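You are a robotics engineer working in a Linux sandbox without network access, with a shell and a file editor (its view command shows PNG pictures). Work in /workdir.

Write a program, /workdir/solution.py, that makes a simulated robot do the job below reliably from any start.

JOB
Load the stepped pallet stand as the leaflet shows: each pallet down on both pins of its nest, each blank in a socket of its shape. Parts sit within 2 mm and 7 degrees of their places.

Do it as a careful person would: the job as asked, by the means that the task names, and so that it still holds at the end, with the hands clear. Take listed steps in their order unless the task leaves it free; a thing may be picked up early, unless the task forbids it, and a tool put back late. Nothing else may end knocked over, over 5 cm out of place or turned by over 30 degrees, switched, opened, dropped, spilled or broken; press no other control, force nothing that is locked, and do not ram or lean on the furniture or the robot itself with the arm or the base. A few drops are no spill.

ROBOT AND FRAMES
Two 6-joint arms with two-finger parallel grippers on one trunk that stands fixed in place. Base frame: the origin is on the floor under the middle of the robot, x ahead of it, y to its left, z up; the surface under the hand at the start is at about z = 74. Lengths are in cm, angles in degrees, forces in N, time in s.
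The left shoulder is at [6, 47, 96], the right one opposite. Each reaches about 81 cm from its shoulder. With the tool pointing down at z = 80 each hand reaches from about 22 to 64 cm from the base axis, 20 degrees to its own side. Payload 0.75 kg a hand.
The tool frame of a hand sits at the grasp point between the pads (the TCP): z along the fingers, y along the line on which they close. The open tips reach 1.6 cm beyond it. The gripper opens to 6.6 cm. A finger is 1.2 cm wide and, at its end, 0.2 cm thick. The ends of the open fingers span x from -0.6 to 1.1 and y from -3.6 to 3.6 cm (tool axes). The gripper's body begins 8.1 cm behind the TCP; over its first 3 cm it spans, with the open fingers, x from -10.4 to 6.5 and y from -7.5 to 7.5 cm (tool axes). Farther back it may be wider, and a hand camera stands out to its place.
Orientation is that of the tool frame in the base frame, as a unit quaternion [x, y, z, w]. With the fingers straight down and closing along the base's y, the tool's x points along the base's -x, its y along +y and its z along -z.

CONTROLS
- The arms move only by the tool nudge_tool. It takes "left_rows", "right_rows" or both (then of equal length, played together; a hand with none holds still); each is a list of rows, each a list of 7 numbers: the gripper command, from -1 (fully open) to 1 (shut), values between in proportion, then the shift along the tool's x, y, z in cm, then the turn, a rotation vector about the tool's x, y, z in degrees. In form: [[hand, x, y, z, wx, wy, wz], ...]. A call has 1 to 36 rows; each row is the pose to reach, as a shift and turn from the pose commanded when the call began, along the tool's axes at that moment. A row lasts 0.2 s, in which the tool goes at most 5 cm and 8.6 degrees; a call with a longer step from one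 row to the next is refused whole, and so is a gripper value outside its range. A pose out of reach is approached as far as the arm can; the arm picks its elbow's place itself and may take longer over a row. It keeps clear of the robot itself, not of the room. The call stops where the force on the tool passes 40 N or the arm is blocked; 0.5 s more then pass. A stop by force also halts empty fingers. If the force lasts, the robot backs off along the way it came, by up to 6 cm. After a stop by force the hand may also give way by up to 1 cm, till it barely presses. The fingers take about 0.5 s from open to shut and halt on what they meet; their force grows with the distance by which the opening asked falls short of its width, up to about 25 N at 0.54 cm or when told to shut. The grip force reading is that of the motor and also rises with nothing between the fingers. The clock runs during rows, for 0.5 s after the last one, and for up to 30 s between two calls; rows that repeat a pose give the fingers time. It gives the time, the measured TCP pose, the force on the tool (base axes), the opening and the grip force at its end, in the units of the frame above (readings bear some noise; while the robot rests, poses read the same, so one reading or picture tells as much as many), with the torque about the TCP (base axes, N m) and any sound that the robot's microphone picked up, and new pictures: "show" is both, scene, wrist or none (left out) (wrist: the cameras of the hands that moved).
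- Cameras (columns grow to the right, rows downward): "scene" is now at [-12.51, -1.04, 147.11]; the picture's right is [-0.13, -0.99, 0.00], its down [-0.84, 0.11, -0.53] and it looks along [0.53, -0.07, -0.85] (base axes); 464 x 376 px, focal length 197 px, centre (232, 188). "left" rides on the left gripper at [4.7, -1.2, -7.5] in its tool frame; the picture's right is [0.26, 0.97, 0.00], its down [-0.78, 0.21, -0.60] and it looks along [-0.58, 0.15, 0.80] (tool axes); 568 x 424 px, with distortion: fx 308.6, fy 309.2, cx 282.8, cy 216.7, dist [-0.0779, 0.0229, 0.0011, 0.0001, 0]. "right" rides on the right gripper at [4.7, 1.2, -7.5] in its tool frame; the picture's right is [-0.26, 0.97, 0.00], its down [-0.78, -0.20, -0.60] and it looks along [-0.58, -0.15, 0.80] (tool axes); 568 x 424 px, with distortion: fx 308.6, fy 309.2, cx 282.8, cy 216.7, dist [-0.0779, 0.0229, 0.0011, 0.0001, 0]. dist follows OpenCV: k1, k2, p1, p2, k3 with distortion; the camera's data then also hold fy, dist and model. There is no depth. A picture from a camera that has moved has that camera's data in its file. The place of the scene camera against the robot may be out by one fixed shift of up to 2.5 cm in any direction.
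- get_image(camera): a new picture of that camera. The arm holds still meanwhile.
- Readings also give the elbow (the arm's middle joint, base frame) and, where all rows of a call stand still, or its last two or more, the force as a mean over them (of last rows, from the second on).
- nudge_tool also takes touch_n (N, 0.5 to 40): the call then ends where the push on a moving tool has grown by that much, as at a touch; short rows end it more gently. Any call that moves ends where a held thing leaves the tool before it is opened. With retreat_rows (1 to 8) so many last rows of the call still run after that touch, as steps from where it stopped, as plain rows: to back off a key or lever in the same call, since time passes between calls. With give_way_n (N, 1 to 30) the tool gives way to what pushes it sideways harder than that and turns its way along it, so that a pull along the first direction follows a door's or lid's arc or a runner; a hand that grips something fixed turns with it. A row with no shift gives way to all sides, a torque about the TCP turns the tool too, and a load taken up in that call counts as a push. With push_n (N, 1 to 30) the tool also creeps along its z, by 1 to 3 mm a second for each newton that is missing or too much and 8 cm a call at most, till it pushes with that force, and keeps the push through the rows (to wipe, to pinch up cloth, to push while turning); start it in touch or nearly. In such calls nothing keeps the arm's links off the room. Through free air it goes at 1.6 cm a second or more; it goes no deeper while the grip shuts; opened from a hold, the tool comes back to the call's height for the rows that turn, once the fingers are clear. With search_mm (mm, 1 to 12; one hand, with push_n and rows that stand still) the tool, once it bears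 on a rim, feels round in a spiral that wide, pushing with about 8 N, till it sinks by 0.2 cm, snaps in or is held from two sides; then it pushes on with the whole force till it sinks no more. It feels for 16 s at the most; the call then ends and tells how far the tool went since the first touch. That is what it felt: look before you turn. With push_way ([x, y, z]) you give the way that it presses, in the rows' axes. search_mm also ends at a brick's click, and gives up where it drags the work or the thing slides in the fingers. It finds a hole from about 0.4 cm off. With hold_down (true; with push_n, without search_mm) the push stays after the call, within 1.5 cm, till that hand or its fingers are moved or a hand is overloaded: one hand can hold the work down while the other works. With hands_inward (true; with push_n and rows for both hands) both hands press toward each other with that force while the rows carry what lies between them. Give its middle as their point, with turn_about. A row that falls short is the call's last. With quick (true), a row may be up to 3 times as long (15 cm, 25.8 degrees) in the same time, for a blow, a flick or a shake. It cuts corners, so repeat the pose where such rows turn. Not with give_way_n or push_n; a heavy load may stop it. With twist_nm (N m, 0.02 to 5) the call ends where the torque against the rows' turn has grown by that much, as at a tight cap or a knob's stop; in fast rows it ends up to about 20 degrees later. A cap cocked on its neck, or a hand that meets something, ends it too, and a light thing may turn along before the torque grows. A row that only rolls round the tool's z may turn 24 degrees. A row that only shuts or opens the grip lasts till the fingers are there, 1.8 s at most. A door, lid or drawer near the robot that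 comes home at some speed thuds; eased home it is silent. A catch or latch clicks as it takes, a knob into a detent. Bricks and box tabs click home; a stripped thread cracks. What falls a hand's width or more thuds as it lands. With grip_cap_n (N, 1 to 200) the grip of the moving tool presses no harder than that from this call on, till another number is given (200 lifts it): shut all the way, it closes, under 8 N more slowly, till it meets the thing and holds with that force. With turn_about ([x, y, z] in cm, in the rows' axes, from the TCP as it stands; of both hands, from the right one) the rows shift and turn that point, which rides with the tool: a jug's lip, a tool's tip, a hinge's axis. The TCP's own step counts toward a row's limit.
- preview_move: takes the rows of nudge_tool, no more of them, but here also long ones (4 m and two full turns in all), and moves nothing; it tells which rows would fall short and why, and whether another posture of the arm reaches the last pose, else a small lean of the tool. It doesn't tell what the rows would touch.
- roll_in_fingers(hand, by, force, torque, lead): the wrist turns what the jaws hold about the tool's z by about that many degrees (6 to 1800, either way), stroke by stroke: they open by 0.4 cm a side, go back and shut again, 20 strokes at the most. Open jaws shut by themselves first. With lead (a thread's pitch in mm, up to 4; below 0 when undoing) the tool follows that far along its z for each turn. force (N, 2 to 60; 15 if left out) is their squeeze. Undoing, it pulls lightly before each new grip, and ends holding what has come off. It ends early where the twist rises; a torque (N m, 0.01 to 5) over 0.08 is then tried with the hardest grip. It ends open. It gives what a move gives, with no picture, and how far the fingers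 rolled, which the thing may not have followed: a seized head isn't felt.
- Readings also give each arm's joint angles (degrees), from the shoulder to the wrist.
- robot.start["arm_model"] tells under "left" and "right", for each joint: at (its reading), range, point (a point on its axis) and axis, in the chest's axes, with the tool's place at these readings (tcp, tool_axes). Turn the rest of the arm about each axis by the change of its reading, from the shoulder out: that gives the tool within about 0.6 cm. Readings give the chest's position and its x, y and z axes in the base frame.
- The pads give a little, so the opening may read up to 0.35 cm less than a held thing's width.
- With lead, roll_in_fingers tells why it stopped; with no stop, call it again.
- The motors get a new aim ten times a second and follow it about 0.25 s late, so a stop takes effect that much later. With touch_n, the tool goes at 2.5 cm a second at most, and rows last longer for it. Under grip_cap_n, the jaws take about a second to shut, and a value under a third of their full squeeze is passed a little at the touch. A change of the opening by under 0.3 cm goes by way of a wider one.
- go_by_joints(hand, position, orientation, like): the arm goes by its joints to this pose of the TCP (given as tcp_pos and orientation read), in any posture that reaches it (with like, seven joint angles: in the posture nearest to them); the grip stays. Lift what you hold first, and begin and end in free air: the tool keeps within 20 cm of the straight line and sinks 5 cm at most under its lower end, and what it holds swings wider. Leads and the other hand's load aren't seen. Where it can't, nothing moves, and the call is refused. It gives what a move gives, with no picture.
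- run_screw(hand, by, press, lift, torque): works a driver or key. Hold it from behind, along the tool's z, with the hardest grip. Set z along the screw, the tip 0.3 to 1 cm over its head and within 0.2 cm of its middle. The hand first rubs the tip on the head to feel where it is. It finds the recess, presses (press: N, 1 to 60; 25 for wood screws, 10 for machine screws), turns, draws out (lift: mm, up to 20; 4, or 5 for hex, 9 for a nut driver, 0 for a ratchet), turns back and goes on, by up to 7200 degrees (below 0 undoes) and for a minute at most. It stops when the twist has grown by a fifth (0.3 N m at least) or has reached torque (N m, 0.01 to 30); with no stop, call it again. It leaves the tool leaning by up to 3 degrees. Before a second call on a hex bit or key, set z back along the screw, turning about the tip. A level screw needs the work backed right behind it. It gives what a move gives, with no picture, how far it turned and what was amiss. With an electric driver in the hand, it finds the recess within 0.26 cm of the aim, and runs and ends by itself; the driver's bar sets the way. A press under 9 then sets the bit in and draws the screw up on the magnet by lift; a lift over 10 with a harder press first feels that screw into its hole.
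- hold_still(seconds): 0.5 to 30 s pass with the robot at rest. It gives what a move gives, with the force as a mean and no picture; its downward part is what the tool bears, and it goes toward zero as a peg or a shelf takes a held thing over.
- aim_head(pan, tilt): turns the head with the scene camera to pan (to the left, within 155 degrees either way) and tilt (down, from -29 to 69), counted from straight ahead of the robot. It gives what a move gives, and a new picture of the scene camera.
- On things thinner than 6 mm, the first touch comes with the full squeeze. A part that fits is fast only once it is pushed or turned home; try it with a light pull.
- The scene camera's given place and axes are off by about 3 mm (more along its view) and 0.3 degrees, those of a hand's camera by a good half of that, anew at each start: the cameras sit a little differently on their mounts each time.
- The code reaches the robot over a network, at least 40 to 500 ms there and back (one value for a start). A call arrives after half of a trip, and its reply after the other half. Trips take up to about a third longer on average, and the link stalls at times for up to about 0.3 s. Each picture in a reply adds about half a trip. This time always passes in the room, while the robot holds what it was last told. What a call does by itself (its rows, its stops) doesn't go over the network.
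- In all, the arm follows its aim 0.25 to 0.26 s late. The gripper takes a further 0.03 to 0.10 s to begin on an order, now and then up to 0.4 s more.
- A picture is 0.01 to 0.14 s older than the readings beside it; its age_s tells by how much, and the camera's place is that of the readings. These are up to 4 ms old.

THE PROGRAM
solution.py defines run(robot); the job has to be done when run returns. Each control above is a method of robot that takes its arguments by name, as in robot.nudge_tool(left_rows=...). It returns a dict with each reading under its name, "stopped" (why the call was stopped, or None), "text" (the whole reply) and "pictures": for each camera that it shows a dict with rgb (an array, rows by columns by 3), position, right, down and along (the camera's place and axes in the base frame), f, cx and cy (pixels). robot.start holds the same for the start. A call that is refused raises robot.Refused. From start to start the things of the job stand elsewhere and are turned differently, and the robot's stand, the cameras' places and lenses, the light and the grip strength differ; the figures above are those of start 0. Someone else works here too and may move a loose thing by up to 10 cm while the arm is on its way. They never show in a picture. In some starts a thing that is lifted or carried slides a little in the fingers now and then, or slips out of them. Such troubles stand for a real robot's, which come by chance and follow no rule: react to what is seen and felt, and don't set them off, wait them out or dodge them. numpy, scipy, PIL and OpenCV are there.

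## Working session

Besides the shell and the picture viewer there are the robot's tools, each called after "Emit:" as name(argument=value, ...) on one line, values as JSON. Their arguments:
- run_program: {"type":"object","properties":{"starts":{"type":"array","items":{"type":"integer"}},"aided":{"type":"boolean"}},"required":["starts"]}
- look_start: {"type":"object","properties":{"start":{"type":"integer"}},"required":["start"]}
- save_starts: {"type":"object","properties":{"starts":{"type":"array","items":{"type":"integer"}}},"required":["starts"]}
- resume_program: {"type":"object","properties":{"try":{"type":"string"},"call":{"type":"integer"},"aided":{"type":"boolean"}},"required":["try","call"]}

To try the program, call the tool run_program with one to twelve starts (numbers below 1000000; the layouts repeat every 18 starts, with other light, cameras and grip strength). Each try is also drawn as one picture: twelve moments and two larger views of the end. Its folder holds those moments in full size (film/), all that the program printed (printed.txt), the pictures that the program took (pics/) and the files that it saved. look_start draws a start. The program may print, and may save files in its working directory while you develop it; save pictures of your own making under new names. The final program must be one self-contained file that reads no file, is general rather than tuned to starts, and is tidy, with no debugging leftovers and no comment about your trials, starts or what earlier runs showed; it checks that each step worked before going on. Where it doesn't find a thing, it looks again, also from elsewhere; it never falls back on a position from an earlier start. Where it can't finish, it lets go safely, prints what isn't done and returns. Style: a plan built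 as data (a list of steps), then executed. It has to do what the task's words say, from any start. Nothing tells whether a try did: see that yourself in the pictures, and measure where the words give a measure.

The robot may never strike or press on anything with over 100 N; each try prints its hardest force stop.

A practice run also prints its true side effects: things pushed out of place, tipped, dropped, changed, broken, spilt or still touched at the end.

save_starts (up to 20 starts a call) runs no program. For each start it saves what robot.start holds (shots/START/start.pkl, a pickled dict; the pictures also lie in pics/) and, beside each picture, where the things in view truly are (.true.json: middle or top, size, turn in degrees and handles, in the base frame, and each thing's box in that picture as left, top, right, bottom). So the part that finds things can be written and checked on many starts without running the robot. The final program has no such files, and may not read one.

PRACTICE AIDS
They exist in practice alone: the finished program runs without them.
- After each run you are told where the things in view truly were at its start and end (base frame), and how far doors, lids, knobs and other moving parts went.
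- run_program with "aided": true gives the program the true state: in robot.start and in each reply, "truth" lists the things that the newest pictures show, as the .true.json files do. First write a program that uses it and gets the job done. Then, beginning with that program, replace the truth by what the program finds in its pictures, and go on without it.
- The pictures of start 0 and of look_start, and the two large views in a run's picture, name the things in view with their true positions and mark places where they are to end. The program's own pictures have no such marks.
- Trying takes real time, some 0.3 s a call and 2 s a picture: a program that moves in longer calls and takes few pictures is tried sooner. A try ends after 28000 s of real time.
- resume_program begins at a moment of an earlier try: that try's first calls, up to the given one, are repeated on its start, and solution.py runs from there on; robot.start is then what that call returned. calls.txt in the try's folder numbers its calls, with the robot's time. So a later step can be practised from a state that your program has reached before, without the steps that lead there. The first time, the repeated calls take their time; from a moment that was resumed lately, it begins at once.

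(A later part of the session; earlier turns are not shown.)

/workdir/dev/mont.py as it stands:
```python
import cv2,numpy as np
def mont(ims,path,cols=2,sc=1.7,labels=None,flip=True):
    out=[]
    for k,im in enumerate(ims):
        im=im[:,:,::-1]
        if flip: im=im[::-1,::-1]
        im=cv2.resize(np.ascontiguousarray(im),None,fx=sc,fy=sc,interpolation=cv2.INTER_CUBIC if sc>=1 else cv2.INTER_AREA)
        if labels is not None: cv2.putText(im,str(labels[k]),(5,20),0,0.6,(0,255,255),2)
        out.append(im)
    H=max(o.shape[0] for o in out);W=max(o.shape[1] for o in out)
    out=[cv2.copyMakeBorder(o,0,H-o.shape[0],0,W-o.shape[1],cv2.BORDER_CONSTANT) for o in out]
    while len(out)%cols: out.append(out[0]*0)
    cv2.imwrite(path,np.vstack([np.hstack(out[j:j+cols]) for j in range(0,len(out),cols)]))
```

```bash
cd /workdir && cat src/60_grasp.py dev/tracer.py dev/lib.py dev/exp4.py dev/plan.py
```

```text
# ------------------------------------------------------------------ choosing grasps

Grasp = namedtuple("Grasp", "tool width cost")  # tool is the tool's pose in the part's frame
Move = namedtuple("Move", "cost arm grasp play goal")  # play is how much wider than the part the fingers open
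PAD = TIP - 0.3 * Z
PITCHES = (0, 10, 20, 30, 37.5, 45, 52.5, 60, 75, 90, 127.5, 135, 142.5, 160, 180)
TRANSFER = 10.0


def grasps_of(kind):
    """The ways to hold a part, short of those that its symmetry adds."""
    grasps, pinch = [], FINGERS_DOWN @ pose(-PAD)
    for bearing, width, low, high, cost in kind.holds:
        by_plate = width == BY_PLATE[1]
        for pitch in {wrap(sign * pitch) for pitch in PITCHES for sign in (-1, 1)}:
            if abs(pitch) > (180 if by_plate else 90 if kind.is_blank else 53):
                continue
            sine, cosine = np.sin(np.radians(pitch)), np.cos(np.radians(pitch))
            inset = 0.3 + 0.5 * abs(sine * cosine) + 0.3 * abs(cosine)
            level = low + inset if cosine > 0.4 else (low + high) / 2
            for toward_hand in (0, 1.8) if by_plate and 25 < abs(pitch) < 100 else (0,):
                contact = pose((toward_hand * np.sign(pitch), 0, level), pitch * Y)
                grasps.append(Grasp(pose(turn=(bearing - 90) * Z) @ contact @ pinch, width, cost + 2 * toward_hand))
    if kind.is_blank:
        grasps += [Grasp(pose(turn=bearing * Z) @ pose(turn=90 * X) @ pinch, BLANK_HEIGHT, 1)
                   for bearing in range(0, 720 // len(kind.twins), 15)]
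    else:
        grasps += [Grasp(pose((PIN_OFFSET, side, PLATE / 2), bearing * Z) @ pose(turn=90 * X) @ pinch, PLATE, 3)
                   for side, bearings in ((-1.2, range(15, 76, 15)), (1.2, range(90, 166, 15))) for bearing in bearings]
    return grasps


GRASPS = {name: grasps_of(kind) for name, kind in KINDS.items()}


def strain(arm, tools):
    """How awkward each pose is for the arm by itself; infinite where it is out of the question."""
    lean, slant = np.degrees(np.arccos(np.clip(-tools[..., 2, 2], -1, 1))), abs(tools[..., 2, 1])
    leeway = arm.leeway(tools)
    cost = (lean / 32) ** 2 + 12 * slant + 3 * np.maximum(1 - leeway / 16, 0) ** 2
    return np.where((leeway > 2) & (lean < 63) & (slant < 0.4), cost, np.inf)


def crowding(arm, tools, width, relief):
    """The cost of the lack of room at each pose, and the play with which the fingers best go there."""
    cost, play = np.full(len(tools), np.inf), np.zeros(len(tools))
    for extra, costs in ((1.8, (np.inf, 3.5, 0.3, 0)), (0.8, (np.inf, 6, 2.5, 2.5))):
        left = np.flatnonzero(cost > 3)
        new = np.array(costs)[relief.room(arm, tools[left], width + extra)]
        play[left[new < cost[left]]] = extra
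        cost[left] = np.minimum(cost[left], new)
    return cost, play


class Planner:
    """Finds the cheapest chain of grasps, with stops on the bench, that takes a part to its seat."""

    def __init__(self, world, arms, part, seat):
        self.world, self.arms, self.part = world, arms, part
        self.relief = world.relief(without=[part])
        self.ways = list(itertools.product(arms, GRASPS[part.name]))
        self.places, self.to_go = seat[None], np.zeros(1)
        self.costs = self.table(self.places, 24) + [[2 * grasp.cost] for _, grasp in self.ways]

    def options(self, arm, grasp, places, tries):
        """For each place: the cost of holding the part there, the symmetry used, and the fingers' play."""
        twins = self.part.kind.twins
        tools = places[:, None] @ (twins @ grasp.tool)
        cost, play = strain(arm, tools), np.zeros(tools.shape[:2])
        cost[cost.argsort(axis=1).argsort(axis=1) >= tries] = np.inf
        able = np.isfinite(cost)
        if able.any():
            extra, play[able] = crowding(arm, tools[able], grasp.width, self.relief)
            cost[able] += extra
        best = cost.argmin(axis=1)
        return cost.min(axis=1), twins[best], play[np.arange(len(places)), best]

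    def table(self, places, tries):
        return np.array([self.options(arm, grasp, places, tries)[0] for arm, grasp in self.ways])

    def allow_stops(self):
        kind = self.part.kind
        shoulders = [min((arm.linkage.shoulder for arm in self.arms), key=lambda shoulder: norm(shoulder - end[:3, 3]))
                     for end in (self.part.pose, self.places[0])]
        upright = tilt_of(kind.nearest_twin(self.part.pose, np.eye(4))) < 20
        frames = attitudes(kind, kind.rests[:1 if upright else 3], 22.5)
        stops = [moved(frame, spot + kind.depth(frame) * Z) for spot in self.world.spots(self.part, shoulders)
                 for frame in frames]
        if len(self.places) > 1 or not stops:
            return
        self.places = np.concatenate([self.places, stops])
        self.costs = np.hstack([self.costs, self.table(np.array(stops), 3)])
        self.to_go = np.r_[0, np.full(len(stops), np.inf)]
        for _ in range(3):
            self.to_go = np.minimum(self.to_go, (self.costs + self.onward()[:, None]).min(axis=0))

    def onward(self):
        """For each way to hold the part, the cost of getting it from the hand to its seat."""
        return (self.costs + self.to_go).min(axis=1) + [TRANSFER + grasp.cost for _, grasp in self.ways]

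    def first_move(self):
        totals = self.table(self.part.pose[None], 24)[:, 0] + self.onward()
        arm, grasp = self.ways[totals.argmin()]
        _, twins, plays = self.options(arm, grasp, self.part.pose[None], 24)
        grasp = grasp._replace(tool=twins[0] @ grasp.tool)
        return Move(totals.min(), arm, grasp, plays[0], self.part.pose)

    def next_move(self, arm, grasp):
        """Where best to put the part as it is held now, and whether that is its seat."""
        costs, twins, plays = self.options(arm, grasp, self.places, 24)
        costs[0] += 2 * grasp.cost
        best = (costs + self.to_go).argmin()
        return Move(costs[best] + self.to_go[best], arm, grasp, plays[best], self.places[best] @ twins[best]), best == 0
import pickle as _pk, time as _tm, os as _os
_TR=[None]
def trace(kind,**k):
    if _TR[0]: _pk.dump((kind,k),_TR[0]);_TR[0].flush()
class _Rec:
    def __init__(s,r):
        s.r=r;s.start=r.start;s.Refused=r.Refused;s.n=0;s.t=0;s.truth={}
        if 'arm_model' not in s.start: s.start['arm_model']=_pk.load(open('/workdir/shots/0/start.pkl','rb'))['arm_model']
        _TR[0]=open('trace.pkl','wb');s.note('start',{},r.start)
    def note(s,name,k,o):
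        o=dict(o);s.t=o.get('time',s.t)
        if o.get('pictures'): o['pictures']={c:{**p,'rgb':cv2.imencode('.webp',p['rgb'],[cv2.IMWRITE_WEBP_QUALITY,101])[1] if 0 else cv2.imencode('.jpg',p['rgb'],[cv2.IMWRITE_JPEG_QUALITY,97,cv2.IMWRITE_JPEG_SAMPLING_FACTOR,cv2.IMWRITE_JPEG_SAMPLING_FACTOR_444])[1]} for c,p in o['pictures'].items()}
        trace('call',n=s.n,name=name,args=k,reply=o,wall=_tm.time(),cpu=_tm.process_time())
    def __getattr__(s,name):
        def f(**k):
            o=getattr(s.r,name)(**k);s.n+=1;s.note(name,k,o);return o
        return f
import glob,pickle,sys,os,json
sys.path.insert(0,'/workdir/dev')
from mont import mont
for _f in sorted(glob.glob('/workdir/src/*.py')):
    exec(compile(open(_f).read(),_f,'exec'))
np.set_printoptions(precision=2,suppress=True,linewidth=170)
def overlay(view,items,sc=3,box=None):
    im=cv2.resize(view.rgb,None,fx=sc,fy=sc,interpolation=cv2.INTER_CUBIC)
    for k,(shape,fr) in enumerate(items):
        _,px,n=view.outline(shape,fr,[o for j,o in enumerate(items) if j!=k])
        for p in px: cv2.circle(im,tuple(np.rint(((p+.5)*sc-.5)*16).astype(int)),14,[(255,255,0),(255,0,255),(0,255,255)][k%3],-1,cv2.LINE_AA,4)
    if box is not None:
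        x0,y0,x1,y1=[max(0,int(v*sc)) for v in box];im=im[y0:y1,x0:x1]
    return im
def parfit(build,par,obs,iters=4,fixed=()):
    """obs: list of [view,frame]"""
    names=[k for k in par if k not in fixed]
    for it in range(iters):
        sh=build(**par);pert=[build(**{**par,k:par[k]+1e-4}) for k in names]
        n=len(names);H=np.zeros((n+6*len(obs),)*2);b=np.zeros(len(H))
        for i,o in enumerate(obs):
            v=o[0];f=v.fit(sh,o[1],[2]*3+[10]*3,(4,2) if it==0 else (2,));o[1]=fr=f.pose
            P,px,nr=v.outline(sh,fr);keep=v.kept;off,w=v.crossings(px,nr,3);eye=inverse(fr)[:3,3]
            bl=1.5 if it<iters-3 else 0.7
            be=w*np.exp(-.5*(off/bl)**2);be*=w/(be.sum(1,keepdims=True)+.15)
            J=np.zeros((len(P),len(H)))
            for j,s in enumerate(pert):
                Q=s.edges(eye)[0]
                if len(Q)==len(sh.edges(eye)[0]): J[:,j]=((v.pixels(carry(fr,Q[keep]))-px)*nr).sum(1)*1e4
            for j in range(6):
                d=np.eye(6)[j]*1e-4;J[:,n+6*i+j]=((v.pixels(carry(fr@pose(d[:3],d[3:]),P))-px)*nr).sum(1)*1e4
            H+=J.T@(J*be.sum(1)[:,None]);b+=J.T@(be*off).sum(1)
        H+=np.eye(len(H))*np.r_[np.full(n,30),np.full(len(H)-n,.01)]
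        x=np.linalg.solve(H,b)
        for j,k in enumerate(names): par[k]=float(par[k]+x[j])
        for i,o in enumerate(obs): o[1]=o[1]@pose(x[n+6*i:n+6*i+3],x[n+6*i+3:n+6*i+6])
    sd=np.sqrt(np.diag(np.linalg.inv(H)))*.5
    print(' '.join('%s=%.3f(%.3f)'%(k,par[k],sd[j]) for j,k in enumerate(names)))
    return par
exec(open('/workdir/dev/tracer.py').read())
def load(d):
    out=[];f=open(os.path.join(d,'trace.pkl'),'rb')
    while True:
        try:out.append(pickle.load(f))
        except Exception:return out
def pic(p): return {**p,'rgb':cv2.imdecode(p['rgb'],1)}
NAME={'red p':'red','green':'green','blue ':'blue','round':'brass','hexag':'steel','small':'aluminium'}
def fake_arms(s,cal):
    class Rb: start=pickle.load(open(f'/workdir/shots/{s%18}/start.pkl','rb'))
    return {k:Arm(Rb,k,cal) for k in('left','right')}
def run(robot):
    cv2.setNumThreads(1)
    robot=_Rec(robot);cal=Calibration(74.);arms={s:Arm(robot,s,cal) for s in('right','left')};R,Lf=arms['right'],arms['left']
    board=[None]
    def relief():
        S=cal.stand;sol=[PLATFORM]
        if any(cal.sights.values()):
            sol+=[carry(S,c) for c in STAND.corners]
            if board[0] is None: sol.append(carry(S,box((27,50),(-30,30),(0,27))))
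        else: sol.append(box((15,100),(-100,60),(0,90)))
        if board[0] is not None: sol+=[carry(board[0],box((0,BOARD_WIDTH),(v,v+1),(0,.01))) for v in range(31)]
        return Relief(S[2,3],sol)
    def look(arm,tag,p=None):
        v=arm.view(p);f=None
        if len(cal.sights[arm.side])>=2:
            f=v.fit(STAND,inverse(arm.camera)@cal.stand,[1]*3+[2]*3)
            if f.share<.6 or f.count<900:f=None
        else: f=find_stand(v,arm.camera,cal.stand[2,3])
        if f: 
            print(robot.n,arm.side,tag,round(f.share,2),f.count,np.r_[gap(arm.camera,cal.stand@inverse(f.pose))].round(2),file=out);cal.add(arm,f)
        trace('look',n=robot.n,side=arm.side,tag=tag,joints=arm.joints,camera=arm.camera,fit=f and tuple(f),mount=arm.eye.mount,opening=arm.opening)
        return v
    out=open('out.txt','w')
    def travel(arm,T): arm.follow(route(arm,T,relief()),1,2)
    def park(arm): travel(arm,pose(arm.linkage.shoulder*(1,1.15,1)+(24,0,4))@FINGERS_DOWN)
    for a in arms.values(): look(a,'start',robot.start['pictures'][a.side])
    park(Lf)
    for y in(-25,-5,-45):
        if not cal.sights['right']: travel(R,pose((32,y,105))@FINGERS_DOWN);look(R,'find')
    cells=np.array([(x,y,75.5) for x in np.arange(20,80,3) for y in np.arange(-110,60,3)])
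    cells=cells[np.hypot(cells[:,0]-6,abs(cells[:,1])-47)<76]
    loc=carry(inverse(cal.stand),cells);wt=np.exp(-(loc[:,0]/28)**4-(loc[:,1]/58)**6);wt0=wt
    for arm in(R,Lf):
        P=lookouts(arm,74);n=0
        def pool(): return P[relief().room(arm,P,6.6)==3]
        T=pool();sh=sharpness(arm,T,carry(cal.stand,SCREWS+.1*Z),relief());good=np.sqrt(sh).mean(1);tried=[arm.joints]
        while len(cal.sights[arm.side])<3 and n<5:
            n+=1
            q=arm.linkage.angles(T);nov=np.minimum(norm((q[:,None]-np.array(tried))*(1,1,1,1,1,.4)).min(1),50)
            travel(arm,T[(10*good/good.max()+nov/15-.7*effort(arm,T)).argmax()]);look(arm,'cal');tried.append(arm.joints)
        if arm is R:
            pts=carry(cal.stand,[(29+v*.485,y,v*.875) for v in(2,8) for y in np.arange(-24,-5,3)])
            sol=[PLATFORM]+[carry(cal.stand,c) for c in STAND.corners]
            sh=sharpness(arm,T,pts,Relief(74,sol),cal.stand[:3,:3]@(-.875,0,.485));w=np.ones(len(pts))
            for k in range(3):
                b=(np.minimum(sh,9)@w/w.sum()-.3*effort(arm,T)).argmax();travel(arm,T[b]);v=look(arm,'leaflet');w=w*np.where(sh[b]>0,.3,1);sh[b]=0
                r=read_leaflet(v,arm.camera,cal.stand[2,3])
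                if r: board[0]=r[0];print(carry(inverse(cal.stand)@r[0],[[0,0,0],[42.5,0,0],[0,30,0]]).ravel().round(1),''.join(c[0] for c in r[1].values()),file=out);break
        rel=relief();wt=wt*(rel.under(cells,2)<75.5);T=pool()
        vis=sharpness(arm,T,cells,rel)>6
        mine=np.where((cells[:,1]>5)==(arm is Lf),1,.3 if arm is R else 1)
        if arm is Lf: wt=np.maximum(wt,wt0*(cells[:,1]>0))
        for k in range(8):
            gain=vis@(wt*mine);b=(gain/(4+effort(arm,T))).argmax()
            if gain[b]<8:break
            travel(arm,T[b]);look(arm,'survey');wt=wt*~vis[b];print('gain',gain[b].round(),wt.sum().round(),file=out)
        if arm is R:park(R)
    trace('end',values=cal.values,board=board[0]);out.close()
from lib import *
import time
R={**pickle.load(open('/tmp/a.pkl','rb')),**pickle.load(open('/tmp/b.pkl','rb'))}
col=dict(zip(NESTS,[{'r':'red','g':'green','b':'blue'}[c] for c in'brggbrrgb']))
for s in eval(sys.argv[1]):
    r=R[s];cal=Calibration(74.);cal.values=r['values'];arms=list(fake_arms(s,cal).values());W=World(cal);W.board=r['board'];W.tray=r['tray'];W.bare=r['bare'];t=time.time()
    for n in KINDS:
        for m,p,pr in sorted([x for x in r['parts'] if x[0]==n],key=lambda x:-x[2])[:3]:
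            q=Part(m,p);q.proof=1;W.parts.append(q);W.trodden|=norm(CHART-q.middle[:2])<q.kind.radius+1.5
    o=f'{s}:'
    for blank in(0,1):
        for nest in NESTS[::-1]:
            n=BLANK_FOR[col[nest]] if blank else col[nest];seat=W.stand@W.seat(KINDS[n],nest);o+=' '
            for k in range(4):
                P=[Planner(W,arms,p,seat) for p in W.loose(n)]
                if not P: o+='none';break
                M=[p.first_move() for p in P]
                if min(m.cost for m in M)>21:
                    for p in P:p.allow_stops()
                    M=[p.first_move() for p in P]
                p,m=min(zip(P,M),key=lambda x:x[1].cost)
                if m.cost==np.inf: o+='FAIL'+str([(q.part.name,q.part.middle.round(),q.table(q.part.pose[None],24).min().round(1),q.costs[:,0].min().round(1),len(q.places)) for q in P]);p.part.nest=nest;break
                m2,fin=p.next_move(m.arm,m.grasp);lean=lambda T:round(180-tilt_of(T))
                o+=f"{m.arm.side[0].upper()}{m.cost:.0f}"+(f"({m.grasp.width}/{lean(m.goal@m.grasp.tool)}>{lean(m2.goal@m.grasp.tool)})" if m.cost>14 and(not fin or k==0) else '');p.part.pose=m2.goal
                if fin: p.part.nest=nest;break
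    print(o,round(time.time()-t),flush=True)
```

View /workdir/start0/pics/000_scene.png

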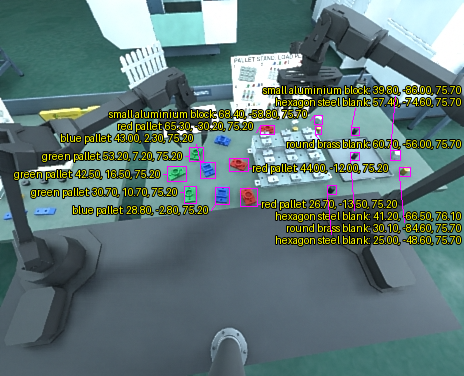

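View /workdir/start0/pics/000_right.png

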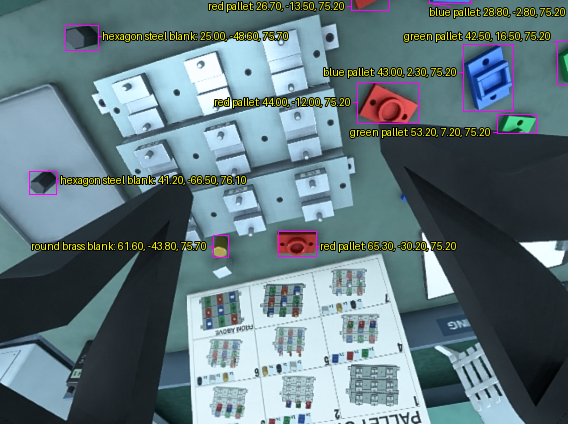

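```bash
cd /workdir && ls runs && ls runs/* | head -60 && cat dev/mont.py dev/det.py dev/exp5.py
```

```text
002_start9
003_start0
004_start0
004_start18
005_start0
006_start3
007_start0
007_start1
007_start2
007_start4
007_start5
007_start6
007_start7
007_start8
007_start9
008_start10
008_start11
008_start12
008_start13
008_start14
008_start15
008_start16
008_start17
008_start3
009_start0
009_start3
runs/002_start9:
pics

runs/003_start0:
calls.txt
film
film.png
log.pkl
pics
printed.txt
solution.py

runs/004_start0:
calls.txt
film
film.png
log.pkl
pics
printed.txt
solution.py

runs/004_start18:
calls.txt
film
film.png
log.pkl
pics
printed.txt
solution.py

runs/005_start0:
calls.txt
film
film.png
log.pkl
pics
printed.txt
solution.py

runs/006_start3:
calls.txt
film
film.png
out.txt
pics
printed.txt
solution.py
trace.pkl

runs/007_start0:
calls.txt
film
film.png
out.txt
pics
printed.txt
solution.py
trace.pkl

runs/007_start1:
import cv2,numpy as np
def mont(ims,path,cols=2,sc=1.7,labels=None,flip=True):
    out=[]
    for k,im in enumerate(ims):
        im=im[:,:,::-1]
        if flip: im=im[::-1,::-1]
        im=cv2.resize(np.ascontiguousarray(im),None,fx=sc,fy=sc,interpolation=cv2.INTER_CUBIC if sc>=1 else cv2.INTER_AREA)
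        if labels is not None: cv2.putText(im,str(labels[k]),(5,20),0,0.6,(0,255,255),2)
        out.append(im)
    H=max(o.shape[0] for o in out);W=max(o.shape[1] for o in out)
    out=[cv2.copyMakeBorder(o,0,H-o.shape[0],0,W-o.shape[1],cv2.BORDER_CONSTANT) for o in out]
    while len(out)%cols: out.append(out[0]*0)
    cv2.imwrite(path,np.vstack([np.hstack(out[j:j+cols]) for j in range(0,len(out),cols)]))
from lib import *
import time
cv2.setNumThreads(1)
DB=pickle.load(open('dev/db.pkl','rb'));res={}
for s in eval(sys.argv[1]):
    d=DB[s];cal=Calibration(74.);arms=fake_arms(s,cal);W=World(cal);t=time.time()
    for l in d['looks']:
        if l['fit']: a=arms[l['side']];a.joints=l['joints'];cal.add(a,Fit(*l['fit']))
    for l in d['looks']:
        if l['tag']=='leaflet' and W.board is None: a=arms[l['side']];v=a.view(pic(l['pic']));r=read_leaflet(v,a.camera,cal.stand[2,3]);W.board=r and r[0]
    for i,l in enumerate(d['looks']):
        if l['tag'] in('start','cal','find'): continue
        a=arms[l['side']];v=a.view(pic(l['pic']));W.update(W.glance(v,a.camera))
    W.find_tray();o=f"{s} t={time.time()-t:.0f} tray {W.tray_score:.2f} {W.tray is not None and ((W.tray[:2,3]-cal.values[:2]).round(1),round(yaw_of(W.tray)))}"
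    for n in KINDS:
        o+=' |'+n[:2]
        for p in sorted(W.loose(n),key=lambda p:-p.proof):
            tr=[x for x in d['truth'] if NAME.get(x['name'][:5])==n];e=min(norm(p.middle-x['centre']) for x in tr);tl=tilt_of(p.pose)
            if p.kind.is_blank: tl=min(tl,180-tl)
            o+=' %.1f%s%s'%(p.proof,'' if e<2.3 else '?','/%d'%tl if tl>5 else '')
    print(o);res[s]=dict(values=cal.values,parts=[(p.name,p.pose,p.proof) for p in W.parts],tray=W.tray,board=W.board,bare=W.bare,grain=W.grain/np.maximum(W.looks,1))
pickle.dump(res,open(sys.argv[2],'wb'))
def run(robot):
    robot=_Rec(robot);cal=Calibration(74.);a=Arm(robot,'right',cal);rng=np.random.default_rng(1)
    for T in (pose((42,-28,92))@FINGERS_DOWN,pose((52,-14,94),(0,-30,0))@FINGERS_DOWN):
        a.slide(T,.8,2);q0=a.linkage.angles(a.aim);q=q0.copy();d=np.ones(6)
        for k in range(55):
            d=np.where(rng.random(6)<.25,-d,d);d=np.where(abs(q-q0)>1.5,np.sign(q0-q),d)
            if k%6!=5: q=q+d*rng.uniform(0.02,1,6)*(.3,.7,.6,.4,.45,.3)
            a.play(np.array([a.linkage.tool(q)]*2))
            trace('f',cmd=q,joints=a.joints,read=a.reply['right_joint angles'],force=a.reply['right_wrist_force'],k=k)
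```

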